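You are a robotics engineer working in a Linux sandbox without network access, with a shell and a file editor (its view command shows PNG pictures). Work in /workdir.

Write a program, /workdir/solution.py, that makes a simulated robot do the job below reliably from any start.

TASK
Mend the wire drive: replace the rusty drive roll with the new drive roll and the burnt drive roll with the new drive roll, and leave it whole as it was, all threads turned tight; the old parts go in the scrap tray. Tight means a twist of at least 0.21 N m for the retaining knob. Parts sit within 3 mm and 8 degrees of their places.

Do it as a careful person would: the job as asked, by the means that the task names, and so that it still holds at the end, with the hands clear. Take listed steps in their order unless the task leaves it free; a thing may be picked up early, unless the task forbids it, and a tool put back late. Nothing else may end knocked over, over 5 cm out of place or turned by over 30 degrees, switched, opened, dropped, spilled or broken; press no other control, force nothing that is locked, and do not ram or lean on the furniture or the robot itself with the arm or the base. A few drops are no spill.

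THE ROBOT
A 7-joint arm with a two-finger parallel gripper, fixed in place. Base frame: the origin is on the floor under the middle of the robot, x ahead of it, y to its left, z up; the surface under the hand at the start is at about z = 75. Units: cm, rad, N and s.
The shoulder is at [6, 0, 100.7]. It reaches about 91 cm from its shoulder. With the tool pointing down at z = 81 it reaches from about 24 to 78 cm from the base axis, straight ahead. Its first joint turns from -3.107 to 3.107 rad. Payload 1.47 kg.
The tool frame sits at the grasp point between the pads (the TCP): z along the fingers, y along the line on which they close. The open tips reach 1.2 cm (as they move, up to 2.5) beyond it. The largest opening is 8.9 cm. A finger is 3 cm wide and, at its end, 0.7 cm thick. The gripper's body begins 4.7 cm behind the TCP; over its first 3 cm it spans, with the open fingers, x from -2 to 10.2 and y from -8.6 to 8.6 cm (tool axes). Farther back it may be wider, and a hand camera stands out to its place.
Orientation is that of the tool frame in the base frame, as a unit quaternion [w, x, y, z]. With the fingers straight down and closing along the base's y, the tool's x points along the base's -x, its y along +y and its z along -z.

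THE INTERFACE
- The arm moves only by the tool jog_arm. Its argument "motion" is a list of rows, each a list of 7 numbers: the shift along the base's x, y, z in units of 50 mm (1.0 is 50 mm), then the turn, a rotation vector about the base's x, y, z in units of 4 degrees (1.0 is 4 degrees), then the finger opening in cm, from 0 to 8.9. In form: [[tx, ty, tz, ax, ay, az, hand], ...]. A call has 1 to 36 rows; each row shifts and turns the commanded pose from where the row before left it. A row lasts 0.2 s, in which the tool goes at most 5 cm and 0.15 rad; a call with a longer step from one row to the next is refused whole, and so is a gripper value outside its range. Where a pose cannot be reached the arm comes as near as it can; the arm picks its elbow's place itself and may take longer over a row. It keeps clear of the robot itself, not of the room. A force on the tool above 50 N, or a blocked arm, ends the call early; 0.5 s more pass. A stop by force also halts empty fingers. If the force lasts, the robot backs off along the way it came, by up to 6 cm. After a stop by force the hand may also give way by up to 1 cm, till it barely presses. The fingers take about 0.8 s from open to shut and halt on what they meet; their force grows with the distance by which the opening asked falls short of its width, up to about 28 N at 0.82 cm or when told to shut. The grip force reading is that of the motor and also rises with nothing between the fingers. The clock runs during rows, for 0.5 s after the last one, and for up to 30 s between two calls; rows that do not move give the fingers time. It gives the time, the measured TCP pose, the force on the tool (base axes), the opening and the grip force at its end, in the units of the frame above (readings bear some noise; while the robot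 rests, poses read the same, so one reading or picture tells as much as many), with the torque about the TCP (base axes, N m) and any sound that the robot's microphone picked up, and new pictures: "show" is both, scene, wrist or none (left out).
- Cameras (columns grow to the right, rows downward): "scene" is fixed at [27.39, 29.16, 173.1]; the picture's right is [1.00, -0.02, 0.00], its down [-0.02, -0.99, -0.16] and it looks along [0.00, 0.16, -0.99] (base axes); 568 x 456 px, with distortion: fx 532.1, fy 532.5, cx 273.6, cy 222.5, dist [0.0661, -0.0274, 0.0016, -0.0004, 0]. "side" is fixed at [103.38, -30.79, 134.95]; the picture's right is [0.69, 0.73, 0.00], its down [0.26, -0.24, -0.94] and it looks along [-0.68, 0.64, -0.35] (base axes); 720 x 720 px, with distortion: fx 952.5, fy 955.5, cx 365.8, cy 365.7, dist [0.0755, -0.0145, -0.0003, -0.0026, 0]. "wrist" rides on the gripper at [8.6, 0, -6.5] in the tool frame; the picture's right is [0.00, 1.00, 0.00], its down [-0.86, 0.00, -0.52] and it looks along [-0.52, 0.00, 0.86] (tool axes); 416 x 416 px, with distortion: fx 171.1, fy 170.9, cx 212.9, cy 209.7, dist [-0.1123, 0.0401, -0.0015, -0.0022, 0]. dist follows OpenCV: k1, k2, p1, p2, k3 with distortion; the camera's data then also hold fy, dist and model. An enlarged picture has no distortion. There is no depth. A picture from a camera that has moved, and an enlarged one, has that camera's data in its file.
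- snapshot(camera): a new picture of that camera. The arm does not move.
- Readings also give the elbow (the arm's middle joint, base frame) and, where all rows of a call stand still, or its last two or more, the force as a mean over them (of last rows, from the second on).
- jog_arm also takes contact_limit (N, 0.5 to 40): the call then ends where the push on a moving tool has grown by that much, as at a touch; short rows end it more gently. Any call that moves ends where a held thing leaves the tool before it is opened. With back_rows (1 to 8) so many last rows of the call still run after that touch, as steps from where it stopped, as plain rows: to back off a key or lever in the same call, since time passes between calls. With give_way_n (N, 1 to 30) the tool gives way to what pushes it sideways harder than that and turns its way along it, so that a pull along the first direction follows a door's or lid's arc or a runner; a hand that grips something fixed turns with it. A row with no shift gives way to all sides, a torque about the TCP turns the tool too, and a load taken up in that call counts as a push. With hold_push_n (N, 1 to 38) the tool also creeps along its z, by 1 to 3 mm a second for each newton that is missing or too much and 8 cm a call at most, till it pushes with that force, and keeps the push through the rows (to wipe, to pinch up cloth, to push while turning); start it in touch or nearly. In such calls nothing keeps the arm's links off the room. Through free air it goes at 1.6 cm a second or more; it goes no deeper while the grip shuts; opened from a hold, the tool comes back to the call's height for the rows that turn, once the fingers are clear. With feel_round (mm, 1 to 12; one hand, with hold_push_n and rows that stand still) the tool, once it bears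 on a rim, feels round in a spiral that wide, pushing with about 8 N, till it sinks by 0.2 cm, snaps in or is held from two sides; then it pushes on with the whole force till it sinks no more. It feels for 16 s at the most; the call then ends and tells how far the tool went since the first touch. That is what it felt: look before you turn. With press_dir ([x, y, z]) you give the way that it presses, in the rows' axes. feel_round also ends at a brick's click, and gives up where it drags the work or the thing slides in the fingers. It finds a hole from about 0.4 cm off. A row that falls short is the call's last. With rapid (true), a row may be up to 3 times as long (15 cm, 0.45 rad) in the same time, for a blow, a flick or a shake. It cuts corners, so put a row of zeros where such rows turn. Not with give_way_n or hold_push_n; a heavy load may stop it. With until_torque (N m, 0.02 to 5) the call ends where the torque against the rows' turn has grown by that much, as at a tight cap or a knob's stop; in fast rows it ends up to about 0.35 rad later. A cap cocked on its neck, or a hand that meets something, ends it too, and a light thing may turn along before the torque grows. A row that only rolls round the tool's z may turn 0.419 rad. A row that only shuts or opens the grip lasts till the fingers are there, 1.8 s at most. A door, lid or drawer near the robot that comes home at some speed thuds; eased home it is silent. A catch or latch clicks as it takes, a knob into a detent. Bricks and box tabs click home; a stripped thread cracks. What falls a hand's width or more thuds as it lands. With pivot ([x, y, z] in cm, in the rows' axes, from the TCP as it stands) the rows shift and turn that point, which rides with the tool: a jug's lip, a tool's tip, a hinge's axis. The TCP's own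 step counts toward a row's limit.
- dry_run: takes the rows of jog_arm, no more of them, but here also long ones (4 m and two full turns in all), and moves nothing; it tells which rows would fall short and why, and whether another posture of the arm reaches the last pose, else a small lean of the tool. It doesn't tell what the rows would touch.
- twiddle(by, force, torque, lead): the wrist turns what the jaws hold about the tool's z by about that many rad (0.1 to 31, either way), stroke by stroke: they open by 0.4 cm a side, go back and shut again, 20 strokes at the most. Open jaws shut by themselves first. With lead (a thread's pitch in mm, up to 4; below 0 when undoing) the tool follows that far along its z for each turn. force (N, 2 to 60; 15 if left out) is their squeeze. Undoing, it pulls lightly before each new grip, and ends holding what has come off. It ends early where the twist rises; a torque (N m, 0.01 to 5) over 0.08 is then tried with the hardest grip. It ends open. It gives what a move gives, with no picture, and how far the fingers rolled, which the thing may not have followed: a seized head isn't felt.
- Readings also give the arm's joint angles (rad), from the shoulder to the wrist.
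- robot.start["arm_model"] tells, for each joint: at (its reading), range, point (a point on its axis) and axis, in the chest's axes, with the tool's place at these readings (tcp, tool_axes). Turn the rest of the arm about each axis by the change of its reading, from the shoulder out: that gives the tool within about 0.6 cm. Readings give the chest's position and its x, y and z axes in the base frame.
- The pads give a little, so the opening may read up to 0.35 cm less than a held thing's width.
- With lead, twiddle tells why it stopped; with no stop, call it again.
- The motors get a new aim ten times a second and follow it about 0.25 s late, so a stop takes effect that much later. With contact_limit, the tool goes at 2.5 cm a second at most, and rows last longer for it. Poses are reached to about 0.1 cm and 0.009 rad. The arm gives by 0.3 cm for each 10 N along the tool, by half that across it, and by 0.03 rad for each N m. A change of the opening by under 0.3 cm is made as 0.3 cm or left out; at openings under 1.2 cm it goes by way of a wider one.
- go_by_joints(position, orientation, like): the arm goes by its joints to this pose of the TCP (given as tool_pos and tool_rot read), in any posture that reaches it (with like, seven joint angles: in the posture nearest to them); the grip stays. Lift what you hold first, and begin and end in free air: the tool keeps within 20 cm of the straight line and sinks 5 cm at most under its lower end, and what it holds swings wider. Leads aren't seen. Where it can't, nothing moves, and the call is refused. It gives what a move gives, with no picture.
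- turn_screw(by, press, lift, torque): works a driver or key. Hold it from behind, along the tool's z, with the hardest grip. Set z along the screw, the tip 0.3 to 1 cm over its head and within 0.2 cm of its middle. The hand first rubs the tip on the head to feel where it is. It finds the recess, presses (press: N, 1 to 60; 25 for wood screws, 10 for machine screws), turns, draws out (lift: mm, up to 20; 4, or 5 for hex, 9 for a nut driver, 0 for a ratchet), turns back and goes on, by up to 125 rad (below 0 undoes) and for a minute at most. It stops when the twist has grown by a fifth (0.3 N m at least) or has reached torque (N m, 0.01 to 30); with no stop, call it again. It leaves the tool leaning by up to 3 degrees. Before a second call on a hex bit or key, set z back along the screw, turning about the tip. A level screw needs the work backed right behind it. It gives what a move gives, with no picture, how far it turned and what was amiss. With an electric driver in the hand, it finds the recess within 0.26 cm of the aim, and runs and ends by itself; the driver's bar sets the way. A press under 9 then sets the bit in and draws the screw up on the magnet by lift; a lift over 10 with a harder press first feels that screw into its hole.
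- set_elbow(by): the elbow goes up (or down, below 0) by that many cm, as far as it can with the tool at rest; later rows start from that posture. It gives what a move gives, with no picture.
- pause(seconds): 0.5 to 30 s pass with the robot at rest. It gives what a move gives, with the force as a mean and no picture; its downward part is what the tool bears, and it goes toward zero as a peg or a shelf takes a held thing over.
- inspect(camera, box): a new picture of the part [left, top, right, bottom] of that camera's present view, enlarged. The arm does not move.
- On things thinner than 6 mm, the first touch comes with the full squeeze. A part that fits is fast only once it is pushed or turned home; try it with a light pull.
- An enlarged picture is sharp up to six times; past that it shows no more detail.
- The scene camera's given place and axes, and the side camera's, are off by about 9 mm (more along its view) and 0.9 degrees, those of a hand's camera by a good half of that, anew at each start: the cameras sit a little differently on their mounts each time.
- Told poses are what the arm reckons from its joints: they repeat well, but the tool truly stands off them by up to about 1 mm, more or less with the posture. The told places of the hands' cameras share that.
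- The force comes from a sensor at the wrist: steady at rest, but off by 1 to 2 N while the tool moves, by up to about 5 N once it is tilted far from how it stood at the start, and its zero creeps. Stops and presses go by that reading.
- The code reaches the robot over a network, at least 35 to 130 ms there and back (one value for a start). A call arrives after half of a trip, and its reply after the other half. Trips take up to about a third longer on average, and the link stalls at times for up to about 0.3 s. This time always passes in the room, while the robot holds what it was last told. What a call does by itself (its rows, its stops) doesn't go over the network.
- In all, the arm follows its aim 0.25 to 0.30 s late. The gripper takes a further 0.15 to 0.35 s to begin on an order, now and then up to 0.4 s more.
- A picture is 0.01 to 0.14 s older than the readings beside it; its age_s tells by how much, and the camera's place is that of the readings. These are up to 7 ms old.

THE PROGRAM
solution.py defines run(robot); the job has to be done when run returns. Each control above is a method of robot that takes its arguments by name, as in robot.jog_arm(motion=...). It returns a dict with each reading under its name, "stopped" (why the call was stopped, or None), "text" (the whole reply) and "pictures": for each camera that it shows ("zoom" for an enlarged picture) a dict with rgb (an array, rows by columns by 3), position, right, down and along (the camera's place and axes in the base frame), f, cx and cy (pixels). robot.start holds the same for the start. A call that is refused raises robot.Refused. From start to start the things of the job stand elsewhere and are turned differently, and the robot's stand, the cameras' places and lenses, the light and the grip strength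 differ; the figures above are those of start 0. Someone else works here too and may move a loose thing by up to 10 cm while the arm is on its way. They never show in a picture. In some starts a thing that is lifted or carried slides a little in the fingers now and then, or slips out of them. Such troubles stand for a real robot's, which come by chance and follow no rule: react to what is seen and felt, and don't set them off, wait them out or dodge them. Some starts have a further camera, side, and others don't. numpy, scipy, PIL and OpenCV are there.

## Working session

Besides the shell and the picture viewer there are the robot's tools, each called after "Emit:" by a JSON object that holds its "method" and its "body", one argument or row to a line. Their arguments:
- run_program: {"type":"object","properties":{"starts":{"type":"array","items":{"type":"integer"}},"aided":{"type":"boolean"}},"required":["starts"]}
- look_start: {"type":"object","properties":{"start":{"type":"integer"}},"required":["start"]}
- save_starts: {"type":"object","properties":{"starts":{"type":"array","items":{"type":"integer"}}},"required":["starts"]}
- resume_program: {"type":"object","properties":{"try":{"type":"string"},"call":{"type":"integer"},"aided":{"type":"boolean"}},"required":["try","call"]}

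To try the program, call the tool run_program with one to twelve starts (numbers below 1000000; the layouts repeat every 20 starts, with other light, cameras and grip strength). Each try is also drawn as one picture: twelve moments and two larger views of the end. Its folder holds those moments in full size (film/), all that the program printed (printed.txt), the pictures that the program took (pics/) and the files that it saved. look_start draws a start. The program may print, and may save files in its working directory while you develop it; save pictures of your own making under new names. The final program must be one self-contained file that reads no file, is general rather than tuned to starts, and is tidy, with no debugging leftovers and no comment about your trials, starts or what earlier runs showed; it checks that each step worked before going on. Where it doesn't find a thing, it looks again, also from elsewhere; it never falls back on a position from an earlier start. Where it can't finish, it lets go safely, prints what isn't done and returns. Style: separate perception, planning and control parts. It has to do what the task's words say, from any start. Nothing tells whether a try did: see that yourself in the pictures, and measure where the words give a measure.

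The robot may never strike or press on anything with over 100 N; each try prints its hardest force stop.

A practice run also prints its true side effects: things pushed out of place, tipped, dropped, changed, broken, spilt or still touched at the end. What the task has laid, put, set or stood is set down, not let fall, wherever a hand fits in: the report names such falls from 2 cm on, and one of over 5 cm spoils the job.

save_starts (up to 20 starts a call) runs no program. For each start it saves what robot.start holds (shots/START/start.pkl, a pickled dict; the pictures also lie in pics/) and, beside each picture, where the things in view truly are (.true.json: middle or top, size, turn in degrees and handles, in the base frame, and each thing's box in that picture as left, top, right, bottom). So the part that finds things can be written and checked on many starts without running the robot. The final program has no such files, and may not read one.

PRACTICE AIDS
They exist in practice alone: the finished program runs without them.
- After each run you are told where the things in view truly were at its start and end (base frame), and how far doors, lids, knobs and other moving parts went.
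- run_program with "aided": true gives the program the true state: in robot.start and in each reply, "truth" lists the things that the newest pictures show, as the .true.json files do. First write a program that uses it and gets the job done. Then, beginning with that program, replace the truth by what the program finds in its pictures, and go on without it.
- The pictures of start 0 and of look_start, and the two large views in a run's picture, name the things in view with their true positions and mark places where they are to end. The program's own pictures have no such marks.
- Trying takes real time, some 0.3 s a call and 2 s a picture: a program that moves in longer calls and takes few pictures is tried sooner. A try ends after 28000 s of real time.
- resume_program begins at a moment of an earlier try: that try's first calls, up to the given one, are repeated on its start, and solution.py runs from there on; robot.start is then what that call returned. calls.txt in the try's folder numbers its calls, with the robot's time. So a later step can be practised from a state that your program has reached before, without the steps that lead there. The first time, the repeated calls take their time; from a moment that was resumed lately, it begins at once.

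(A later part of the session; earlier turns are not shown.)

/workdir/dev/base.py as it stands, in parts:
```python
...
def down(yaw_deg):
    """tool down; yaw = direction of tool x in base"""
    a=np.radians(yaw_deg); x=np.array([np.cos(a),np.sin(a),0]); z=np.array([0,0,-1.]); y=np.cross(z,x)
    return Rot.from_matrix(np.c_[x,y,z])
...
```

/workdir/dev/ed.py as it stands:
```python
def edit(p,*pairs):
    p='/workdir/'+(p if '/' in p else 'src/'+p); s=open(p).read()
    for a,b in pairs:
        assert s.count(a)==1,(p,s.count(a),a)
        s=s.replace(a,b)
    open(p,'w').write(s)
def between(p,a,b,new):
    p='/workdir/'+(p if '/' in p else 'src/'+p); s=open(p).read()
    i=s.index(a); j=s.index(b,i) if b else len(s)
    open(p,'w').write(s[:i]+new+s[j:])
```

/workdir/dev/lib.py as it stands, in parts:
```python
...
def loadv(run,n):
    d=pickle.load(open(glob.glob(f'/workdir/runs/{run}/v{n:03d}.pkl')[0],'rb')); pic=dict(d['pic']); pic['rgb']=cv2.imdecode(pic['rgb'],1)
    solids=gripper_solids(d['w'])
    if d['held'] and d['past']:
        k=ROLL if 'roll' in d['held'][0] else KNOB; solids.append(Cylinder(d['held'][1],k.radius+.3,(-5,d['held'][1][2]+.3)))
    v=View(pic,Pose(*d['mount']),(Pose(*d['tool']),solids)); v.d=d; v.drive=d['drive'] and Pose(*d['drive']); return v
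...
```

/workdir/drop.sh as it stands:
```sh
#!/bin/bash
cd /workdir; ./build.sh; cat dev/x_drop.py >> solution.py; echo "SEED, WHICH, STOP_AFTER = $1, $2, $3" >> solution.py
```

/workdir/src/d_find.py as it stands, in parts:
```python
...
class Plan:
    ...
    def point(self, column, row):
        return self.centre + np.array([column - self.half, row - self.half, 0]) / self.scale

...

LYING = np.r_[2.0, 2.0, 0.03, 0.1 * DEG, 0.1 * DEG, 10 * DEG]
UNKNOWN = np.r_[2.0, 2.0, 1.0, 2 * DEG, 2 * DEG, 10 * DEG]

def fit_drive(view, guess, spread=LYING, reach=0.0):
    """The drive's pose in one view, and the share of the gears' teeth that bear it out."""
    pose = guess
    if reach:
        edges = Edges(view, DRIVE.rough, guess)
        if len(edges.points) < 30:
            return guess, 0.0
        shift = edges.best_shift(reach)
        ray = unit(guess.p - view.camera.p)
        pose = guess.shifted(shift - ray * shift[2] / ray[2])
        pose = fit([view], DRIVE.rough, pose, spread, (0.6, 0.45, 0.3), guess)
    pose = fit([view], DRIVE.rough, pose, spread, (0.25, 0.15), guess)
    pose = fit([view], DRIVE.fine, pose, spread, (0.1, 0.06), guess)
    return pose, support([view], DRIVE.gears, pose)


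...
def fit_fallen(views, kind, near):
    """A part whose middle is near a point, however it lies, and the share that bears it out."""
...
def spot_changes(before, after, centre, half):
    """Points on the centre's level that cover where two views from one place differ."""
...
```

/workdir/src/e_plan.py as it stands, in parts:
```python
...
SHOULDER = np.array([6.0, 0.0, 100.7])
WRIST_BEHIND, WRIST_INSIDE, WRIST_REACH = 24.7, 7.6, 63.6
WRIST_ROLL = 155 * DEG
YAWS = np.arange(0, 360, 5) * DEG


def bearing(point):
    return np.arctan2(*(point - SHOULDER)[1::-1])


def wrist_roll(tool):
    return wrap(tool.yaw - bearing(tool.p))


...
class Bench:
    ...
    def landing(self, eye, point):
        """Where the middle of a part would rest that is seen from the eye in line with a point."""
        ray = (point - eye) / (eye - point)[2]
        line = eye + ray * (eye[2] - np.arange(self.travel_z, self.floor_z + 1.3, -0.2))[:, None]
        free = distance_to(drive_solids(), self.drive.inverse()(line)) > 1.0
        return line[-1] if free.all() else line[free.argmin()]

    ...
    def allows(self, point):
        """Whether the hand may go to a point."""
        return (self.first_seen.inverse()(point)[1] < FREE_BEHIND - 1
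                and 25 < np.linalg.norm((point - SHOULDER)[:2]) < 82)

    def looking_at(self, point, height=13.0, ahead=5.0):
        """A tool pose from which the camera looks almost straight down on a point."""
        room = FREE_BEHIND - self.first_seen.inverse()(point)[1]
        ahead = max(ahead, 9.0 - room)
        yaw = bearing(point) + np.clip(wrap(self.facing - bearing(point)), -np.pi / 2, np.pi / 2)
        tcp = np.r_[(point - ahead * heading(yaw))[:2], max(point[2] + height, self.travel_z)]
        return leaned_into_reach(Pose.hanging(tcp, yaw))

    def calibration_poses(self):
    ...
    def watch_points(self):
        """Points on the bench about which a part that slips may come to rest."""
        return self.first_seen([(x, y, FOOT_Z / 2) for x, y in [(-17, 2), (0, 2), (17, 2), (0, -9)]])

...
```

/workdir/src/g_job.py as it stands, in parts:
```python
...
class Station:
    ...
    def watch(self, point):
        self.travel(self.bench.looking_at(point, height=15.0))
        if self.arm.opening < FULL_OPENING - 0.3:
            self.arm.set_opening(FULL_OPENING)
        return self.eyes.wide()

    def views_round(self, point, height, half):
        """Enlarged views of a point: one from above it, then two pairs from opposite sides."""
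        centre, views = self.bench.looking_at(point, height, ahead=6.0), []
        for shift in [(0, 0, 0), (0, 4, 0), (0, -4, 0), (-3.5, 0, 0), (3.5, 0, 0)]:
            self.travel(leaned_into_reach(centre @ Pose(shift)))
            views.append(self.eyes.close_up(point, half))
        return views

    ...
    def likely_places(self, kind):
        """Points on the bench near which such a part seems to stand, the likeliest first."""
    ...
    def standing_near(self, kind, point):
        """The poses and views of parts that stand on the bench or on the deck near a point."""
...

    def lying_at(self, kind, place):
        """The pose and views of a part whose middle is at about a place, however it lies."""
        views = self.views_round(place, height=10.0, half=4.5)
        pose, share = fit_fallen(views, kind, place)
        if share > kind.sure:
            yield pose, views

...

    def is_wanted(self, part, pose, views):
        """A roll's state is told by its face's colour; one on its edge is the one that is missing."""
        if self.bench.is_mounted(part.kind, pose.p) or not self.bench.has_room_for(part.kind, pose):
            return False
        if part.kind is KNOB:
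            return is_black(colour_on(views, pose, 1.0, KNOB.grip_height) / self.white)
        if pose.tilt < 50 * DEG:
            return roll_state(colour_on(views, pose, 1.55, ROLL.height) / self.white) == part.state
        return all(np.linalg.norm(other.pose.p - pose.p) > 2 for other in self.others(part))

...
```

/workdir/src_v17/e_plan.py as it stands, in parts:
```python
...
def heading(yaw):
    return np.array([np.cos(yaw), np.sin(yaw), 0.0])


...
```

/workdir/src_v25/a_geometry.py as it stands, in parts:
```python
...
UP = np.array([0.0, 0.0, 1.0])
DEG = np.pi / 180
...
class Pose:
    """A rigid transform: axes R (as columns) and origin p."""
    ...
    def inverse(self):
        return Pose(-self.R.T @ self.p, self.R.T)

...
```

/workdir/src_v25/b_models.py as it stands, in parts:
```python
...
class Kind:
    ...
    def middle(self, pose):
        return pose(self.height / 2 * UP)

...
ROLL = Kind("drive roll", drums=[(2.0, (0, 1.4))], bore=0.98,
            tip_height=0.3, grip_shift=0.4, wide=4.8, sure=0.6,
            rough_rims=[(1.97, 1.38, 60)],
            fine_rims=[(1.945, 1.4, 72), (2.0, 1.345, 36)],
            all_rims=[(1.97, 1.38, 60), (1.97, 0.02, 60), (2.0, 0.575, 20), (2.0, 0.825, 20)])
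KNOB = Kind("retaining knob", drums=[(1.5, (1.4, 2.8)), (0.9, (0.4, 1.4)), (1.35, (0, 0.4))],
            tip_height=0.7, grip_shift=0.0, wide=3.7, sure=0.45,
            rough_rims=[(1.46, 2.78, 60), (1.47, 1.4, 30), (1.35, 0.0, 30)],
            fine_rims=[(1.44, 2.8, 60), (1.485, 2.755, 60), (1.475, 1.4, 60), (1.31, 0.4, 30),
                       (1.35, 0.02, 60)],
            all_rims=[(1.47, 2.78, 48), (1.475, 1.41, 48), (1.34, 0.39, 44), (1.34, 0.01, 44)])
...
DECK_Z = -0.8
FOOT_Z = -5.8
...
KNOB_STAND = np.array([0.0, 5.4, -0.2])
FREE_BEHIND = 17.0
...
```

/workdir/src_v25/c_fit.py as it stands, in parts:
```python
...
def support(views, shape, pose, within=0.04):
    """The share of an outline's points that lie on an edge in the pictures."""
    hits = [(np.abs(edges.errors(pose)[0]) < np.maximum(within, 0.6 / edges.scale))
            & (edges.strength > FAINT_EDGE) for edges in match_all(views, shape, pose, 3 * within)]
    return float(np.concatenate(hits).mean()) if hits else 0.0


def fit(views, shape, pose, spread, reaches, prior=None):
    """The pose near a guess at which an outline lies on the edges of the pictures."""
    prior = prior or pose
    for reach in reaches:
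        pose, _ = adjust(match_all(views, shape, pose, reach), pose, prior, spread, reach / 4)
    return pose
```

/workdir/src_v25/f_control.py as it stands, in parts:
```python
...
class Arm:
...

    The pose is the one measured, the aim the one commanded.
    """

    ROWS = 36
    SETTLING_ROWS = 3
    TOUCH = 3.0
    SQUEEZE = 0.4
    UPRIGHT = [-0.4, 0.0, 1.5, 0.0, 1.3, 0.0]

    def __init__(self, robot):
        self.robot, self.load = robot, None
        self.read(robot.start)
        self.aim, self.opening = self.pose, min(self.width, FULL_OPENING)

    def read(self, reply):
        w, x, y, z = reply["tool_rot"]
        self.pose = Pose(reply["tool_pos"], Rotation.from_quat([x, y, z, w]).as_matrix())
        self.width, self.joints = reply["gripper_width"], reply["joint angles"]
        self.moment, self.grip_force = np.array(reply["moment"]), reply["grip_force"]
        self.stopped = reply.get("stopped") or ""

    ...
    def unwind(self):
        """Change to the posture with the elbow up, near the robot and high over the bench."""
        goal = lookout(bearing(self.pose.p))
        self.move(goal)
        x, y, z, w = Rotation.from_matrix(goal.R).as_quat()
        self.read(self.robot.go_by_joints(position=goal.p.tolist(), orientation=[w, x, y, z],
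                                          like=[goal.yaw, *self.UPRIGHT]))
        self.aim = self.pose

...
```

```bash
cd /workdir; cat > /tmp/e1.py <<'EOF'
exec(open('/workdir/dev/ed.py').read())
edit('e_plan.py',('''        tcp = np.r_[(point - ahead * heading(yaw))[:2], max(point[2] + height, self.travel_z)]
''','''        tcp = np.r_[(point - ahead * heading(yaw))[:2], max(point[2] + height, self.travel_z)]
        tcp += heading(bearing(tcp)) * max(0.0, NEAREST - span(tcp))
'''),('''                and 25 < np.linalg.norm((point - SHOULDER)[:2]) < 82)''','''                and NEAREST - 4 < span(point) < FARTHEST)'''),
('''WRIST_ROLL = 155 * DEG
''','''WRIST_ROLL = 155 * DEG
NEAREST, FARTHEST = 29.0, 82.0
'''),
('''def wrist_roll(tool):''','''def span(point):
    return np.linalg.norm((point - SHOULDER)[:2])


def wrist_roll(tool):'''))
EOF
python3 /tmp/e1.py; grep -n "span" src/*.py | cut -c1-120; sed -i 's/\bspan(/distance_out(/g' src/e_plan.py; grep -n "distance_out" src/*.py; ./drop.sh 2 "[1,4]" '("take_off_knob","mount_knob")'
```

```text
src/c_fit.py:105:        span = np.arange(-np.ceil(reach / step), np.ceil(reach / step) + 1) * step
src/c_fit.py:106:        shifts = np.stack(np.meshgrid(span, span), -1).reshape(-1, 2)
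src/d_find.py:12:        span = np.arange(-self.half, self.half + 1) / scale
src/d_find.py:13:        self.points = self.centre + np.stack([*np.meshgrid(span, span), np.zeros((len(span),) * 2)],
src/d_find.py:22:        seen = np.repeat(np.repeat(seen, 4, 0), 4, 1)[:len(span), :len(span)]
src/d_find.py:178:    span = np.arange(-1.8, 1.9, 0.15)
src/d_find.py:179:    grid = np.stack(np.meshgrid(span, span, span), -1)
src/e_plan.py:18:def span(point):
src/e_plan.py:133:                and NEAREST - 4 < span(point) < FARTHEST)
src/e_plan.py:141:        tcp += heading(bearing(tcp)) * max(0.0, NEAREST - span(tcp))
src/e_plan.py:18:def distance_out(point):
src/e_plan.py:133:                and NEAREST - 4 < distance_out(point) < FARTHEST)
src/e_plan.py:141:        tcp += heading(bearing(tcp)) * max(0.0, NEAREST - distance_out(tcp))
2076 solution.py
```

Emit:
{"method": "run_program", "body": {
  "starts": [1,6,0,8,12,13,15,17]
}}

```text
start 1: the program ran to its end; ended at 759 s after 214 calls; force stops 0; side effects: none; picture: runs/029_start1/film.png
truly, at the start (base frame, cm): new drive roll middle [3.8, 67.9, 75.7], turned 73.0 degrees; new drive roll middle [6.1, 57.8, 75.6], turned -159.0 degrees; retaining knob middle [22.3, 62.3, 83.6], turned 0.0 degrees; retaining knob middle [30.7, 62.3, 83.6], turned 0.0 degrees; rusty drive roll middle [22.3, 62.3, 81.5], turned 0.0 degrees; burnt drive roll middle [30.7, 62.3, 81.5], turned 0.0 degrees; scrap tray top [44.1, 66.0, 75.4], turned 0.0 degrees; wire drive middle [26.5, 66.5, 79.8], turned 0.0 degrees; red valve knob middle [0.2, 58.0, 75.9], turned 0.0 degrees; red float middle [3.3, 63.5, 75.9], turned 0.0 degrees
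truly, at the end (base frame, cm): new drive roll middle [22.3, 62.3, 81.5], turned -180.0 degrees; new drive roll middle [6.1, 57.8, 75.6], turned -159.0 degrees; retaining knob middle [22.3, 62.3, 83.6], turned -37.0 degrees; retaining knob middle [30.7, 62.3, 83.6], turned 0.0 degrees; rusty drive roll middle [43.7, 68.9, 76.1], turned -80.0 degrees; burnt drive roll middle [30.7, 62.3, 81.5], turned 0.0 degrees; scrap tray top [44.1, 66.0, 75.4], turned 0.0 degrees; wire drive middle [26.5, 66.5, 79.8], turned 0.0 degrees; scrap tray middle [44.1, 66.0, 76.2], turned 0.0 degrees; red float middle [3.3, 63.5, 75.9], turned 0.0 degrees; red valve knob middle [0.2, 58.0, 75.9], turned 0.0 degrees; tube cover middle [2.5, 74.0, 80.1], turned 0.0 degrees; hose tail middle [-0.7, 68.0, 77.5], turned 0.0 degrees; wire drive leaflet middle [28.8, 89.4, 87.3], turned 1.0 degrees; bracket top middle [59.2, 54.5, 76.3], turned 90.0 degrees; bracket web middle [59.2, 69.0, 78.1], turned 90.0 degrees
the hand met something on its way; trying again
dropping retaining knob [7.95 -3.40 4.36 y4.1 t0.1]
the retaining knob slipped out of the fingers; trying again
RECOVERED
 clock 759.0

start 6: the program ran to its end; ended at 324 s after 83 calls; force stops 0; side effects: none; picture: runs/029_start6/film.png
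truly, at the start (base frame, cm): new drive roll middle [28.1, 29.1, 75.7], turned -46.0 degrees; new drive roll middle [32.0, 35.6, 75.5], turned 38.0 degrees; retaining knob middle [38.6, 21.2, 83.6], turned -45.0 degrees; retaining knob middle [44.5, 15.3, 83.6], turned -45.0 degrees; rusty drive roll middle [38.6, 21.2, 81.5], turned -45.0 degrees; burnt drive roll middle [44.5, 15.3, 81.5], turned -45.0 degrees; scrap tray top [56.6, 8.4, 75.4], turned -45.0 degrees; wire drive middle [44.5, 21.2, 79.8], turned -45.0 degrees; scrap tray middle [56.6, 8.4, 76.2], turned -45.0 degrees; red float middle [26.0, 35.5, 75.9], turned -45.0 degrees
truly, at the end (base frame, cm): new drive roll middle [28.1, 29.1, 75.7], turned -46.0 degrees; new drive roll middle [32.0, 35.6, 75.5], turned 38.0 degrees; retaining knob middle [44.8, 10.1, 81.4], turned -42.0 degrees; retaining knob middle [44.5, 15.3, 83.6], turned -45.0 degrees; rusty drive roll middle [38.6, 21.2, 81.5], turned -45.0 degrees; burnt drive roll middle [44.5, 15.3, 81.5], turned -45.0 degrees; scrap tray top [56.6, 8.4, 75.4], turned -45.0 degrees; wire drive middle [44.5, 21.2, 79.8], turned -45.0 degrees; scrap tray middle [56.6, 8.4, 76.2], turned -45.0 degrees; red float middle [26.0, 35.5, 75.9], turned -45.0 degrees; red valve knob middle [19.9, 33.8, 75.9], turned -45.0 degrees; tube cover middle [32.9, 43.5, 80.1], turned -45.0 degrees; hose tail middle [26.4, 41.5, 77.5], turned -45.0 degrees; wire drive leaflet middle [62.0, 35.8, 87.3], turned -45.0 degrees; bracket top middle [59.2, -10.4, 76.3], turned 45.0 degrees; bracket web middle [69.4, -0.1, 78.1], turned 45.0 degrees
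dropping retaining knob [-1.77 3.14 3.83 y98.4 t0.5]
the retaining knob slipped out of the fingers; trying again
RECOVERED
 clock 324.2

start 0: the program ran to its end; ended at 879 s after 280 calls; force stops 0; side effects: none; picture: runs/029_start0/film.png
truly, at the start (base frame, cm): new drive roll middle [11.8, 41.4, 74.7], turned 65.0 degrees; new drive roll middle [11.7, 60.4, 75.7], turned 58.0 degrees; retaining knob middle [22.3, 52.3, 83.6], turned 0.0 degrees; retaining knob middle [30.7, 52.3, 83.6], turned 0.0 degrees; rusty drive roll middle [22.3, 52.3, 81.5], turned 0.0 degrees; burnt drive roll middle [30.7, 52.3, 81.5], turned 0.0 degrees; scrap tray top [44.1, 56.0, 75.4], turned 0.0 degrees; red valve knob middle [0.2, 48.0, 75.9], turned 0.0 degrees; red float middle [3.3, 53.5, 75.9], turned 0.0 degrees; tube cover middle [2.5, 64.0, 80.1], turned 0.0 degrees; hose tail middle [-0.7, 58.0, 77.5], turned 0.0 degrees; flow tube middle [-4.0, 64.8, 79.2], turned 0.0 degrees; flow meter block middle [-15.0, 53.0, 78.3], turned 0.0 degrees; pressure gauge middle [-15.0, 64.5, 77.5], turned 0.0 degrees; wire drive middle [26.5, 56.5, 79.8], turned 0.0 degrees; sintered filter middle [-21.2, 62.0, 75.9], turned 0.0 degrees
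truly, at the end (base frame, cm): new drive roll middle [22.3, 52.3, 81.5], turned 60.0 degrees; new drive roll middle [11.7, 60.4, 75.7], turned 58.0 degrees; retaining knob middle [22.3, 52.3, 83.6], turned -8.0 degrees; retaining knob middle [30.7, 52.3, 83.6], turned 0.0 degrees; rusty drive roll middle [43.8, 58.9, 76.1], turned 70.0 degrees; burnt drive roll middle [30.7, 52.3, 81.5], turned 0.0 degrees; scrap tray top [44.1, 56.0, 75.4], turned 0.0 degrees; wire drive middle [26.5, 56.5, 79.8], turned 0.0 degrees; scrap tray middle [44.1, 56.0, 76.2], turned 0.0 degrees; red float middle [3.3, 53.5, 75.9], turned 0.0 degrees; red valve knob middle [0.2, 48.0, 75.9], turned 0.0 degrees; tube cover middle [2.5, 64.0, 80.1], turned 0.0 degrees; hose tail middle [-0.7, 58.0, 77.5], turned 0.0 degrees; wire drive leaflet middle [28.5, 79.2, 87.3], turned 0.0 degrees; bracket top middle [59.2, 44.5, 76.3], turned 90.0 degrees; bracket web middle [59.2, 59.0, 78.1], turned 90.0 degrees
dropping retaining knob [-3.56 0.69 3.57 y11.6 t0.4]
the retaining knob slipped out of the fingers; trying again
the retaining knob needs a new grip; trying again
the retaining knob needs a new grip; trying again
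RECOVERED
 clock 879.2

start 8: the program ran to its end; ended at 839 s after 261 calls; force stops 0; side effects: none; picture: runs/029_start8/film.png
truly, at the start (base frame, cm): new drive roll middle [0.3, 42.9, 75.5], turned 170.0 degrees; new drive roll middle [1.9, 56.3, 75.7], turned -125.0 degrees; retaining knob middle [12.3, 52.3, 83.6], turned 0.0 degrees; retaining knob middle [20.7, 52.3, 83.6], turned 0.0 degrees; rusty drive roll middle [12.3, 52.3, 81.5], turned 0.0 degrees; burnt drive roll middle [20.7, 52.3, 81.5], turned 0.0 degrees; scrap tray top [34.1, 56.0, 75.4], turned 0.0 degrees; wire drive middle [16.5, 56.5, 79.8], turned 0.0 degrees; tube cover middle [-7.5, 64.0, 80.1], turned 0.0 degrees; red float middle [-6.7, 53.5, 75.9], turned 0.0 degrees; wire drive leaflet middle [18.5, 79.2, 87.3], turned 0.0 degrees; scrap tray middle [34.1, 56.0, 76.2], turned 0.0 degrees; red valve knob middle [-9.8, 48.0, 75.9], turned 0.0 degrees; hose tail middle [-10.7, 58.0, 77.5], turned 0.0 degrees; flow tube middle [-14.0, 64.8, 79.2], turned 0.0 degrees
truly, at the end (base frame, cm): new drive roll middle [0.3, 42.9, 75.5], turned 170.0 degrees; new drive roll middle [12.3, 52.3, 81.5], turned 0.0 degrees; retaining knob middle [12.3, 52.3, 83.6], turned -124.0 degrees; retaining knob middle [20.7, 52.3, 83.6], turned 0.0 degrees; rusty drive roll middle [34.1, 59.1, 76.1], turned -60.0 degrees; burnt drive roll middle [20.7, 52.3, 81.5], turned 0.0 degrees; scrap tray top [34.1, 56.0, 75.4], turned 0.0 degrees; wire drive middle [16.5, 56.5, 79.8], turned 0.0 degrees; scrap tray middle [34.1, 56.0, 76.2], turned 0.0 degrees; red float middle [-6.7, 53.5, 75.9], turned 0.0 degrees; red valve knob middle [-9.8, 48.0, 75.9], turned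 0.0 degrees; tube cover middle [-7.5, 64.0, 80.1], turned 0.0 degrees; hose tail middle [-10.7, 58.0, 77.5], turned 0.0 degrees; wire drive leaflet middle [18.5, 79.2, 87.3], turned 0.0 degrees; bracket top middle [49.2, 44.5, 76.3], turned 90.0 degrees; bracket web middle [49.2, 59.0, 78.1], turned 90.0 degrees
dropping retaining knob [-2.39 2.31 3.46 y-4.6 t0.4]
the retaining knob slipped out of the fingers; trying again
the retaining knob needs a new grip; trying again
the retaining knob needs a new grip; trying again
RECOVERED
 clock 838.9

start 12: the program ran to its end; ended at 718 s after 201 calls; force stops 0; side effects: none; picture: runs/029_start12/film.png
truly, at the start (base frame, cm): new drive roll middle [25.7, 31.3, 75.5], turned -52.0 degrees; new drive roll middle [35.9, 37.8, 75.7], turned -119.0 degrees; retaining knob middle [42.1, 24.7, 83.6], turned -45.0 degrees; retaining knob middle [48.1, 18.8, 83.6], turned -45.0 degrees; rusty drive roll middle [42.1, 24.7, 81.5], turned -45.0 degrees; burnt drive roll middle [48.1, 18.8, 81.5], turned -45.0 degrees; scrap tray top [60.2, 11.9, 75.4], turned -45.0 degrees; wire drive middle [48.1, 24.7, 79.8], turned -45.0 degrees; scrap tray middle [60.2, 11.9, 76.2], turned -45.0 degrees; wire drive leaflet middle [65.5, 39.1, 87.3], turned -46.0 degrees; bracket web middle [73.0, 3.4, 78.1], turned 45.0 degrees; bracket top middle [62.7, -6.9, 76.3], turned 45.0 degrees; red float middle [29.6, 39.0, 75.9], turned -45.0 degrees; tube cover middle [36.4, 47.0, 80.1], turned -45.0 degrees; red valve knob middle [23.5, 37.3, 75.9], turned -45.0 degrees; hose tail middle [29.9, 45.0, 77.5], turned -45.0 degrees
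truly, at the end (base frame, cm): new drive roll middle [25.7, 31.3, 75.5], turned -52.0 degrees; new drive roll middle [42.2, 24.8, 81.5], turned -105.0 degrees; retaining knob middle [42.1, 24.8, 83.6], turned -34.0 degrees; retaining knob middle [48.1, 18.8, 83.6], turned -45.0 degrees; rusty drive roll middle [62.3, 14.1, 76.1], turned 20.0 degrees; burnt drive roll middle [48.1, 18.8, 81.5], turned -45.0 degrees; scrap tray top [60.2, 11.9, 75.4], turned -45.0 degrees; wire drive middle [48.1, 24.8, 79.8], turned -45.0 degrees; scrap tray middle [60.2, 11.9, 76.2], turned -45.0 degrees; red float middle [29.6, 39.0, 75.9], turned -45.0 degrees; red valve knob middle [23.5, 37.3, 75.9], turned -45.0 degrees; tube cover middle [36.4, 47.0, 80.1], turned -45.0 degrees; hose tail middle [29.9, 45.0, 77.5], turned -45.0 degrees; wire drive leaflet middle [65.5, 39.1, 87.3], turned -46.0 degrees; bracket top middle [62.7, -6.9, 76.3], turned 45.0 degrees; bracket web middle [73.0, 3.4, 78.1], turned 45.0 degrees
dropping retaining knob [-3.11 1.31 3.48 y64.2 t0.1]
the retaining knob slipped out of the fingers; trying again
RECOVERED
 clock 718.0

start 13: the program ran to its end; ended at 732 s after 266 calls; force stops 0; side effects: none; picture: runs/029_start13/film.png
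truly, at the start (base frame, cm): new drive roll middle [5.0, 47.7, 75.4], turned 82.0 degrees; new drive roll middle [11.1, 66.2, 75.7], turned 30.0 degrees; retaining knob middle [22.3, 57.3, 83.6], turned 0.0 degrees; retaining knob middle [30.7, 57.3, 83.6], turned 0.0 degrees; rusty drive roll middle [22.3, 57.3, 81.5], turned 0.0 degrees; burnt drive roll middle [30.7, 57.3, 81.5], turned 0.0 degrees; scrap tray top [44.1, 61.0, 75.4], turned 0.0 degrees; red valve knob middle [0.2, 53.0, 75.9], turned 0.0 degrees; red float middle [3.3, 58.5, 75.9], turned 0.0 degrees; hose tail middle [-0.7, 63.0, 77.5], turned 0.0 degrees; tube cover middle [2.5, 69.0, 80.1], turned 0.0 degrees; flow meter block middle [-15.0, 58.0, 78.3], turned 0.0 degrees; wire drive middle [26.5, 61.5, 79.8], turned 0.0 degrees; flow tube middle [-4.0, 69.8, 79.2], turned 0.0 degrees
truly, at the end (base frame, cm): new drive roll middle [5.0, 47.7, 75.4], turned 82.0 degrees; new drive roll middle [11.1, 66.2, 75.7], turned 30.0 degrees; retaining knob middle [26.2, 73.2, 76.4], turned -129.0 degrees; retaining knob middle [30.7, 57.3, 83.6], turned 0.0 degrees; rusty drive roll middle [22.3, 57.3, 81.5], turned 0.0 degrees; burnt drive roll middle [30.7, 57.3, 81.5], turned 0.0 degrees; scrap tray top [44.1, 61.0, 75.4], turned 0.0 degrees; wire drive middle [26.5, 61.5, 79.8], turned 0.0 degrees; scrap tray middle [44.1, 61.0, 76.2], turned 0.0 degrees; red float middle [3.3, 58.5, 75.9], turned 0.0 degrees; red valve knob middle [0.2, 53.0, 75.9], turned 0.0 degrees; tube cover middle [2.5, 69.0, 80.1], turned 0.0 degrees; hose tail middle [-0.7, 63.0, 77.5], turned 0.0 degrees; wire drive leaflet middle [28.5, 84.2, 87.3], turned 0.0 degrees; bracket top middle [59.2, 49.5, 76.3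], turned 90.0 degrees; bracket web middle [59.2, 64.0, 78.1], turned 90.0 degrees
dropping retaining knob [-3.82 0.48 3.68 y156.6 t0.3]
the retaining knob slipped out of the fingers; trying again
the retaining knob was not found; trying again
the retaining knob was not found; trying again
Stopped: the retaining knob was not found. Not done: replacing the rusty drive roll, replacing the burnt drive roll, the last look at the scrap tray.
 clock 732.2

start 15: the program ran to its end; ended at 829 s after 249 calls; force stops 0; side effects: none; picture: runs/029_start15/film.png
truly, at the start (base frame, cm): new drive roll middle [8.5, 46.9, 75.2], turned 139.0 degrees; new drive roll middle [0.9, 64.8, 75.7], turned 151.0 degrees; retaining knob middle [12.3, 57.3, 83.6], turned 0.0 degrees; retaining knob middle [20.7, 57.3, 83.6], turned 0.0 degrees; rusty drive roll middle [12.3, 57.3, 81.5], turned 0.0 degrees; burnt drive roll middle [20.7, 57.3, 81.5], turned 0.0 degrees; scrap tray top [34.1, 61.0, 75.4], turned 0.0 degrees; red valve knob middle [-9.8, 53.0, 75.9], turned 0.0 degrees; flow meter block middle [-25.0, 58.0, 78.3], turned 0.0 degrees; red float middle [-6.7, 58.5, 75.9], turned 0.0 degrees; hose tail middle [-10.7, 63.0, 77.5], turned 0.0 degrees
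truly, at the end (base frame, cm): new drive roll middle [8.5, 46.9, 75.2], turned 139.0 degrees; new drive roll middle [12.4, 57.3, 81.5], turned 120.0 degrees; retaining knob middle [12.3, 57.3, 83.6], turned -11.0 degrees; retaining knob middle [20.7, 57.3, 83.6], turned 0.0 degrees; rusty drive roll middle [33.9, 64.1, 76.1], turned -60.0 degrees; burnt drive roll middle [20.7, 57.3, 81.5], turned 0.0 degrees; scrap tray top [34.1, 61.0, 75.4], turned 0.0 degrees; wire drive middle [16.5, 61.5, 79.8], turned 0.0 degrees; scrap tray middle [34.1, 61.0, 76.2], turned 0.0 degrees; red float middle [-6.7, 58.5, 75.9], turned 0.0 degrees; red valve knob middle [-9.8, 53.0, 75.9], turned 0.0 degrees; tube cover middle [-7.5, 69.0, 80.1], turned 0.0 degrees; hose tail middle [-10.7, 63.0, 77.5], turned 0.0 degrees; wire drive leaflet middle [18.5, 84.2, 87.3], turned 0.0 degrees; bracket top middle [49.2, 49.5, 76.3], turned 90.0 degrees; bracket web middle [49.2, 64.0, 78.1], turned 90.0 degrees
the rusty drive roll slipped out of the fingers; trying again
dropping retaining knob [0.06 5.53 3.19 y-0.3 t0.2]
the retaining knob slipped out of the fingers; trying again
the retaining knob needs a new grip; trying again
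RECOVERED
 clock 829.4

start 17: the program ran to its end; ended at 1162 s after 397 calls; force stops 0; side effects: none; picture: runs/029_start17/film.png
truly, at the start (base frame, cm): new drive roll middle [16.4, 42.9, 75.5], turned 88.0 degrees; new drive roll middle [15.9, 55.6, 75.7], turned -165.0 degrees; retaining knob middle [27.3, 52.3, 83.6], turned 0.0 degrees; retaining knob middle [35.7, 52.3, 83.6], turned 0.0 degrees; rusty drive roll middle [27.3, 52.3, 81.5], turned 0.0 degrees; burnt drive roll middle [35.7, 52.3, 81.5], turned 0.0 degrees; scrap tray top [49.1, 56.0, 75.4], turned 0.0 degrees; red valve knob middle [5.2, 48.0, 75.9], turned 0.0 degrees; flow meter block middle [-10.0, 53.0, 78.3], turned 0.0 degrees; red float middle [8.3, 53.5, 75.9], turned 0.0 degrees; hose tail middle [4.3, 58.0, 77.5], turned 0.0 degrees; tube cover middle [7.5, 64.0, 80.1], turned 0.0 degrees; flow tube middle [1.0, 64.8, 79.2], turned 0.0 degrees; pressure gauge middle [-10.0, 64.5, 77.5], turned 0.0 degrees
truly, at the end (base frame, cm): new drive roll middle [16.4, 42.9, 75.5], turned 88.0 degrees; new drive roll middle [27.3, 52.3, 81.5], turned 60.0 degrees; retaining knob middle [27.3, 52.3, 83.6], turned -31.0 degrees; retaining knob middle [35.7, 52.3, 83.6], turned 0.0 degrees; rusty drive roll middle [48.8, 59.0, 76.1], turned -69.0 degrees; burnt drive roll middle [35.7, 52.3, 81.5], turned 0.0 degrees; scrap tray top [49.1, 56.0, 75.4], turned 0.0 degrees; wire drive middle [31.5, 56.5, 79.8], turned 0.0 degrees; scrap tray middle [49.1, 56.0, 76.2], turned 0.0 degrees; red float middle [8.3, 53.5, 75.9], turned 0.0 degrees; red valve knob middle [5.2, 48.0, 75.9], turned 0.0 degrees; tube cover middle [7.5, 64.0, 80.1], turned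 0.0 degrees; hose tail middle [4.3, 58.0, 77.5], turned 0.0 degrees; wire drive leaflet middle [33.5, 79.2, 87.3], turned 0.0 degrees; bracket top middle [64.2, 44.5, 76.3], turned 90.0 degrees; bracket web middle [64.2, 59.0, 78.1], turned 90.0 degrees
dropping retaining knob [-1.22 3.89 3.42 y13.7 t0.2]
the retaining knob slipped out of the fingers; trying again
the retaining knob needs a new grip; trying again
the retaining knob needs a new grip; trying again
the retaining knob is no longer where it was; trying again
RECOVERED
 clock 1162.1
```

```bash
cd /workdir; grep -E "DROP|fallen|spot_changes|> |is_black|plan_grasp" runs/029_start13/log.txt | cut -c1-200 | sed -n 4,32p; grep -B6 -A3 "hand met" runs/029_start1/log.txt | cut -c1-250;  grep -E "DROP|fit_fallen|> |plan_grasp|fit_held|plan_setting|trying" runs/029_start17/log.txt | cut -c1-200 | sed -n '/DROP/,$p'
```

```text
 260.8 > park retaining knob 
 262.0 DROP retaining knob [22.71 57.75 84.41 y156.9 t0.4]
 266.0 > take_off_knob retaining knob -4.2
 271.5 > find retaining knob
 275.6    spot_changes v21 (v11) (21.2,55.7) (19.7,53.6) (22.9,57.7) 0.1s
 285.9    fallen? retaining knob v22 [23.43, 58.51, 81.61]
 285.9    fit_fallen v26 [21.39 58.13 79.12 y0.2 t11.9] 0.28 17.0s
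 313.2    fallen? retaining knob v27 [22.07, 56.88, 81.61]
 313.2    fit_fallen v31 [22.44 57.73 79.82 y-0.5 t13.4] 0.27 15.4s
 339.0    fallen? retaining knob v32 [20.85, 55.12, 81.61]
 339.0    fit_fallen v36 [21.13 55.98 79.48 y-4.8 t38.9] 0.28 15.9s
 357.3    spot_changes v37 (v13) (21.4,57.7) 0.1s
 367.9    fallen? retaining knob v38 [22.26, 56.46, 81.61]
 367.9    fit_fallen v42 [20.89 58.13 79.61 y1.0 t38.5] 0.28 15.3s
 385.9    spot_changes v43 (v10) (23.5,58.3) 0.1s
 396.8    fallen? retaining knob v44 [20.66, 58.99, 81.81]
 396.8    fit_fallen v48 [22.36 60.87 79.32 y6.3 t1.0] 0.80 15.4s
 415.7    spot_changes v49 (v12)  0.1s
 419.1    is_black v51 False[1.04 1.03 1.  ] 0.0s
 419.1 > take_off_knob retaining knob -4.2
 422.4 > find retaining knob
 424.5    spot_changes v59 (v11) (21.2,55.7) (19.7,53.6) (22.9,57.7) 0.1s
 434.8    fallen? retaining knob v60 [23.43, 58.5, 81.59]
 434.8    fit_fallen v64 [22.06 58.17 82.86 y112.9 t26.0] 0.30 15.4s
 460.7    fallen? retaining knob v65 [22.08, 56.87, 81.59]
 460.7    fit_fallen v69 [21.19 57.96 79.61 y0.1 t15.8] 0.26 14.8s
 485.7    fallen? retaining knob v70 [20.86, 55.11, 81.59]
 485.7    fit_fallen v74 [22.65 55.98 84.14 y-15.2 t38.3] 0.29 15.7s
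 503.8    spot_changes v75 (v13) (21.4,57.7) 0.1s
 368.5    arm [3.73 65.46 93.79 y89.9 t0.1] w 4.68 g 0.1 F [0.4, 0.2, -0.2] Mz -0.02 j 1.35 0.42 0.17 
 368.5       text mean force: [0.38, 0.28, -0.12] | joints allow a turn about the tool's z of: [3.142, -3.491]
 371.8    arm [-0.04 64.19 89.31 y45.1 t23.9] w 4.68 g 0.1 F [0.7, -0.2, 0.0] Mz 0.03 j 1.62 0.16 1.34 
 371.8       text mean force: [0.77, 0.15, -0.2] | joints allow a turn about the tool's z of: [1.745, -4.538]
 378.2    arm [2.11 66.29 82.47 y45.1 t23.9] w 4.68 g 0.1 F [0.6, 0.0, 0.0] Mz 0.01 j 1.61 0.12 1.37 stopped in row 29: the force on the tool changed by as much as was asked; the commanded pose now lies on the r
 378.2       text joints allow a turn about the tool's z of: [1.745, -4.538]
the hand met something on its way; trying again
 380.1    arm [1.37 65.60 84.74 y45.1 t24.0] w 4.68 g 0.1 F [0.4, 0.3, -0.1] Mz -0.01 j 1.61 0.14 1.36 
 380.1       text mean force: [0.37, 0.01, -0.08] | joints allow a turn about the tool's z of: [1.745, -4.538]
 382.4    arm [0.00 64.16 89.25 y45.1 t24.0] w 4.68 g 0.0 F [0.5, 0.1, -0.3] Mz 0.01 j 1.62 0.17 1.34 
 450.8 DROP retaining knob [30.29 56.21 84.16 y13.3 t0.1]
the retaining knob slipped out of the fingers; trying again
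 454.9 > mount_knob retaining knob -4.2
 456.7 > find retaining knob
 469.4    fit_fallen v58 [27.33 55.92 79.44 y2.6 t0.4] 0.69 15.8s
 494.0    fit_fallen v63 [32.15 56.74 80.20 y175.6 t86.9] 0.32 16.1s
 519.3    fit_fallen v68 [27.29 56.09 82.62 y42.9 t12.3] 0.42 16.0s
 544.8    fit_fallen v73 [35.57 55.75 79.31 y3.1 t4.5] 0.63 15.5s
 569.9    fit_fallen v78 [25.85 52.65 80.14 y-0.3 t29.2] 0.30 14.5s
 593.9    fit_fallen v83 [35.66 55.86 79.35 y1.5 t1.8] 0.79 14.1s
 617.6    fit_fallen v88 [25.68 53.82 83.78 y2.3 t20.2] 0.29 14.7s
 641.9    fit_fallen v93 [25.17 52.89 81.71 y0.0 t88.4] 0.30 14.3s
 666.0    fit_fallen v98 [35.76 56.12 82.64 y-56.8 t15.0] 0.46 14.6s
 690.7    fit_fallen v103 [22.86 59.33 80.24 y-55.9 t14.1] 0.24 14.7s
 715.1    fit_fallen v108 [14.31 56.22 74.23 y-3.6 t45.7] 0.10 14.4s
 738.4    fit_fallen v113 [14.84 61.00 76.45 y-9.5 t90.0] 0.73 15.1s
 738.4 > pick retaining knob
 762.6    plan_grasp v118 [17.76 60.19 77.97 y164.5 t12.0] held [2.65 0.00 2.11 y174.0 t78.0] room -0.25 0.1s
 786.0 > line_up retaining knob -4.2 2.15 1.0500000000000003
 786.0 > park retaining knob 
 786.0    plan_setting_down v119 [22.92 49.19 83.66 y160.0 t60.0] part [23.47 48.95 80.36 y-13.0 t17.6] room 0.27 0.3s
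 801.5    fit_held v121 [2.51 0.01 2.13 y173.0 t78.4] 0.66 1.1s
 801.5    plan_setting_down v121 [22.80 49.01 83.60 y160.0 t60.0] part [23.38 48.85 80.36 y-13.0 t18.4] room 0.33 0.3s
 801.5 > lower retaining knob 
the retaining knob needs a new grip; trying again
 817.9 > mount_knob retaining knob -4.2
 825.6 > find retaining knob
 835.8    fit_fallen v128 [23.06 49.24 80.09 y1.7 t6.5] 0.60 16.0s
 835.8 > pick retaining knob
 835.8    plan_grasp v128 [23.21 48.91 83.27 y35.0 t6.5] held [0.00 -0.00 3.20 y33.3 t0.0] room 1.57 0.1s
 865.9 > line_up retaining knob -4.2 2.15 1.0500000000000003
 865.9 > park retaining knob 
 865.9    plan_setting_down v129 [23.44 48.93 83.21 y40.0 t6.5] part [23.47 48.95 79.95 y10.6 t0.0] room 1.27 0.0s
 869.5    fit_held v131 [-0.04 0.19 3.33 y30.6 t5.4] 0.80 0.3s
 869.5    plan_setting_down v131 [23.61 48.82 83.26 y40.0 t5.4] part [23.49 48.88 79.92 y9.4 t0.0] room 1.31 0.0s
 869.5 > lower retaining knob 
the retaining knob needs a new grip; trying again
 883.6 > mount_knob retaining knob -4.2
 886.4 > find retaining knob
 896.4    fit_fallen v138 [22.95 48.75 79.98 y0.7 t11.6] 0.48 15.1s
 896.4 > pick retaining knob
 896.4    plan_grasp v138 [23.56 48.94 83.11 y-150.0 t11.6] held [0.00 0.00 3.20 y-150.7 t0.0] room 1.25 0.1s
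the retaining knob is no longer where it was; trying again
 921.3 > mount_knob retaining knob -4.2
 926.1 > find retaining knob
 936.2    fit_fallen v146 [23.45 49.05 79.98 y-1.8 t2.7] 0.76 16.5s
 936.2 > pick retaining knob
 936.2    plan_grasp v146 [23.45 49.05 83.18 y40.0 t0.0] held [0.00 0.00 3.20 y41.8 t0.0] room 1.29 0.2s
 966.4 > line_up retaining knob -4.2 2.15 1.0500000000000003
 976.4    fit_held v149 [0.03 -0.01 3.32 y37.4 t1.7] 0.74 0.9s
 979.2    fit_held v151 [0.08 0.01 3.30 y37.3 t0.5] 0.82 0.1s
```

```bash
cd /workdir; ls runs/029_start13/film | tail -4; python3 - <<'EOF'
import cv2
im=cv2.imread('/workdir/runs/029_start13/film.png'); print(im.shape); h=im.shape[0]
cv2.imwrite('/workdir/pics/t.png',im[int(h*0.55):])
EOF
```

```text
08_477s.png
09_559s.png
10_620s.png
11_732s.png
(1000, 1280, 3)
```

View /workdir/pics/t.png

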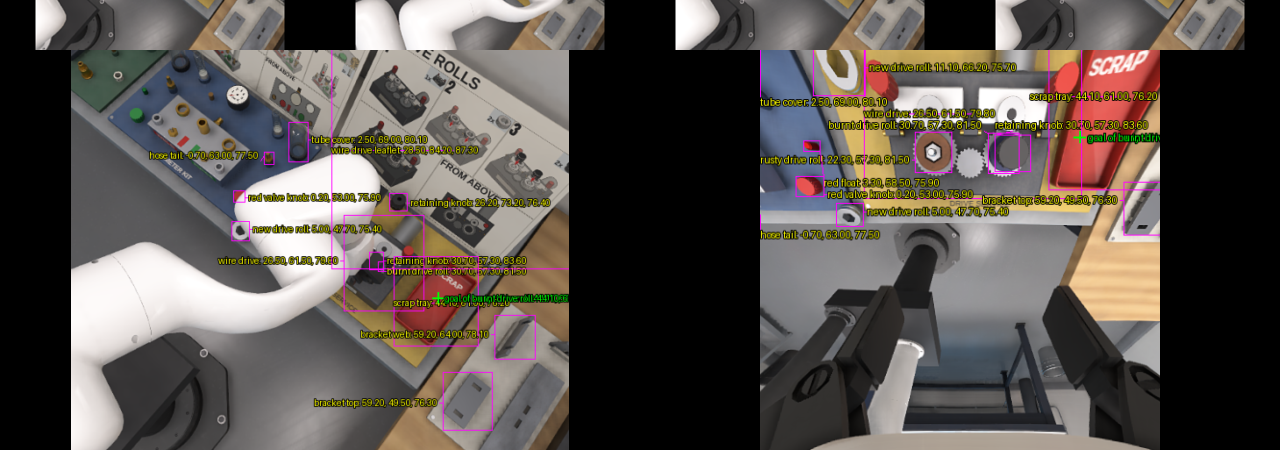

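```bash
cd /workdir; cat > /tmp/t.py <<'EOF'
exec(open('/workdir/dev/lib.py').read())
import re
rng=np.random.default_rng(0)
for r in sorted(glob.glob('runs/029_*')+glob.glob('runs/024_start1[13]')):
    r=r[5:]; L=open(f'runs/{r}/log.txt').read()
    for m in re.finditer(r'fallen\? retaining knob v(\d+) (\[.*\])\n.*fit_fallen v\d+ (\[.*\]) (\S+)',L):
        n=int(m[1]); near=np.array(eval(m[2])); v=loadv(r,n); loc=v.drive.inverse()(near)
        stand=np.linalg.norm(loc-KNOB_STAND-1.4*UP)<0.7; corner=np.linalg.norm(np.abs(loc[:2])-[8,3.4])<1 and abs(loc[2]-0.6)<.15
        if not(stand or corner): continue
        vs=[loadv(r,n+i) for i in range(5)]
        z=v.drive.p[2]+(KNOB_STAND[2] if stand else DECK_Z); out=[]
        for k in range(4):
            g=Pose([*(near[:2]+(k>0)*rng.normal(0,.2,2)),z])
            p=fit(vs,KNOB.contour,g,LYING,(0.5,0.35,0.25,0.15,0.1,0.06)); out.append(f'{p.p[:2].round(2)} {support(vs,KNOB.contour,p):.2f}')
        print(r,n,'stand' if stand else 'corner',m[3],m[4],'|',*out)
EOF
python3 /tmp/t.py
```

```text
029_start0 43 stand [26.71 57.46 80.65 y-4.8 t2.2] 0.68 | [26.63 57.53] 0.66 [26.63 57.53] 0.64 [26.62 57.53] 0.64 [26.63 57.52] 0.62
029_start0 72 corner [18.61 48.31 80.10 y0.3 t8.6] 0.61 | [18.5  48.69] 0.68 [18.5  48.69] 0.69 [18.5  48.69] 0.69 [18.5  48.69] 0.69
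029_start0 82 corner [18.35 48.91 80.04 y-1.7 t3.6] 0.66 | [18.51 48.84] 0.69 [18.51 48.84] 0.69 [18.51 48.84] 0.69 [18.5  48.84] 0.69
029_start1 52 corner [34.54 58.75 79.97 y2.7 t3.1] 0.75 | [34.42 58.85] 0.69 [34.43 58.85] 0.69 [34.43 58.85] 0.69 [34.43 58.85] 0.69
029_start12 43 stand [48.85 25.48 80.68 y2.8 t1.3] 0.69 | [48.89 25.5 ] 0.68 [48.89 25.5 ] 0.68 [48.89 25.5 ] 0.68 [48.89 25.5 ] 0.66
029_start15 51 stand [16.53 62.76 80.76 y1.6 t1.5] 0.69 | [16.48 62.76] 0.63 [16.48 62.77] 0.66 [16.48 62.76] 0.63 [16.48 62.77] 0.66
029_start15 70 corner [8.41 54.02 79.99 y-0.7 t2.1] 0.74 | [ 8.48 53.93] 0.73 [ 8.48 53.93] 0.71 [ 8.48 53.93] 0.73 [ 8.48 53.93] 0.74
029_start17 45 stand [31.50 57.79 80.66 y6.1 t1.6] 0.75 | [31.54 57.71] 0.69 [31.54 57.71] 0.68 [31.54 57.71] 0.69 [31.54 57.71] 0.69
029_start17 124 corner [23.06 49.24 80.09 y1.7 t6.5] 0.60 | [23.21 48.94] 0.69 [23.21 48.94] 0.69 [23.21 48.94] 0.69 [23.2  48.94] 0.70
029_start17 134 corner [22.95 48.75 79.98 y0.7 t11.6] 0.48 | [23.48 48.91] 0.71 [23.49 48.91] 0.74 [23.48 48.91] 0.71 [23.48 48.91] 0.71
029_start17 142 corner [23.45 49.05 79.98 y-1.8 t2.7] 0.76 | [23.48 48.92] 0.74 [23.48 48.92] 0.73 [23.48 48.92] 0.73 [23.48 48.92] 0.73
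029_start8 43 stand [16.43 57.54 80.56 y2.8 t2.3] 0.65 | [16.48 57.61] 0.71 [16.48 57.61] 0.69 [16.48 57.62] 0.69 [16.48 57.62] 0.70
029_start8 62 corner [8.74 48.53 79.95 y-6.1 t5.1] 0.65 | [ 8.59 48.7 ] 0.71 [ 8.58 48.7 ] 0.74 [ 8.59 48.7 ] 0.70 [ 8.59 48.7 ] 0.69
029_start8 72 corner [8.01 48.24 79.99 y-2.7 t16.3] 0.44 | [ 8.63 48.68] 0.73 [ 8.63 48.68] 0.72 [ 8.61 48.68] 0.73 [ 8.63 48.68] 0.70
```

```bash
cd /workdir; cat > /tmp/e1.py <<'EOF'
exec(open('/workdir/dev/ed.py').read())
between('g_job.py','    def lying_at','    def is_wanted','''    def left_standing(self, kind, last):
        """The pose and views of a part that still stands upright where it was set down."""
        views = self.views_round(kind.middle(last), height=10.0, half=4.5)
        pose = fit(views, kind.contour, last, UPRIGHT, (0.5, 0.35, 0.25, 0.15, 0.1, 0.06))
        if support(views, kind.contour, pose) > 1.2 * kind.sure:
            yield pose, views

    def fallen_near(self, kind, point):
        """The poses and views of parts that lie where the bench no longer looks as it did."""
        def distance(place):
            return np.linalg.norm((place - point)[:2])

        watched = zip(self.bench.watch_points(), self.first_views)
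        for centre, before in sorted(watched, key=lambda pair: distance(pair[0])):
            now = self.watch(centre)
            places = [self.bench.landing(now.camera.p, spot)
                      for spot in spot_changes(before, now, centre, 14)]
            for place in sorted(filter(self.bench.allows, places), key=distance)[:12]:
                views = self.views_round(place, height=10.0, half=4.5)
                pose, share = fit_fallen(views, kind, place)
                if share > kind.sure:
                    yield pose, views

    def sightings(self, part):
        """Poses and views of parts of its kind, from the likeliest place to the least likely."""
        kind, last = part.kind, part.pose
        if kind is KNOB and last and last.tilt == 0 and not part.fallen:
            yield from self.left_standing(kind, last)
        if last:
            for search in (self.standing_near, self.fallen_near)[::-1 if part.fallen else 1]:
                yield from search(kind, last.p)
        for place in self.likely_places(kind) if kind is ROLL else []:
            yield from self.standing_near(kind, place)
        if not last:
            yield from self.fallen_near(kind, self.bench.drive.p)

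''')
edit('g_job.py',("last.tilt == 0 and","last.tilt < DEG and"))
edit('d_find.py',("LYING = np.r_","UPRIGHT = np.r_"),("spread=LYING","spread=UPRIGHT"))
edit('f_control.py',("    UPRIGHT = [","    ELBOW_UP = ["),("*self.UPRIGHT]","*self.ELBOW_UP]"))
edit('e_plan.py',("""        return self.first_seen([(x, y, FOOT_Z / 2) for x, y in [(-17, 2), (0, 2), (17, 2), (0, -9)]])""",
"""        places = [(-17, 2), (0, -9), (17, 2), (0, 11), (0, 2)]
        return self.first_seen([(x, y, FOOT_Z / 2) for x, y in places])"""),
("[1] < FREE_BEHIND - 1\n","[1] < FREE_BEHIND\n"))
EOF
python3 /tmp/e1.py; grep -n "LYING" src/* dev/hook.py;  ./drop.sh 2 "[1,4]" '("take_off_knob","mount_knob")'
```

```text
2080 solution.py
```

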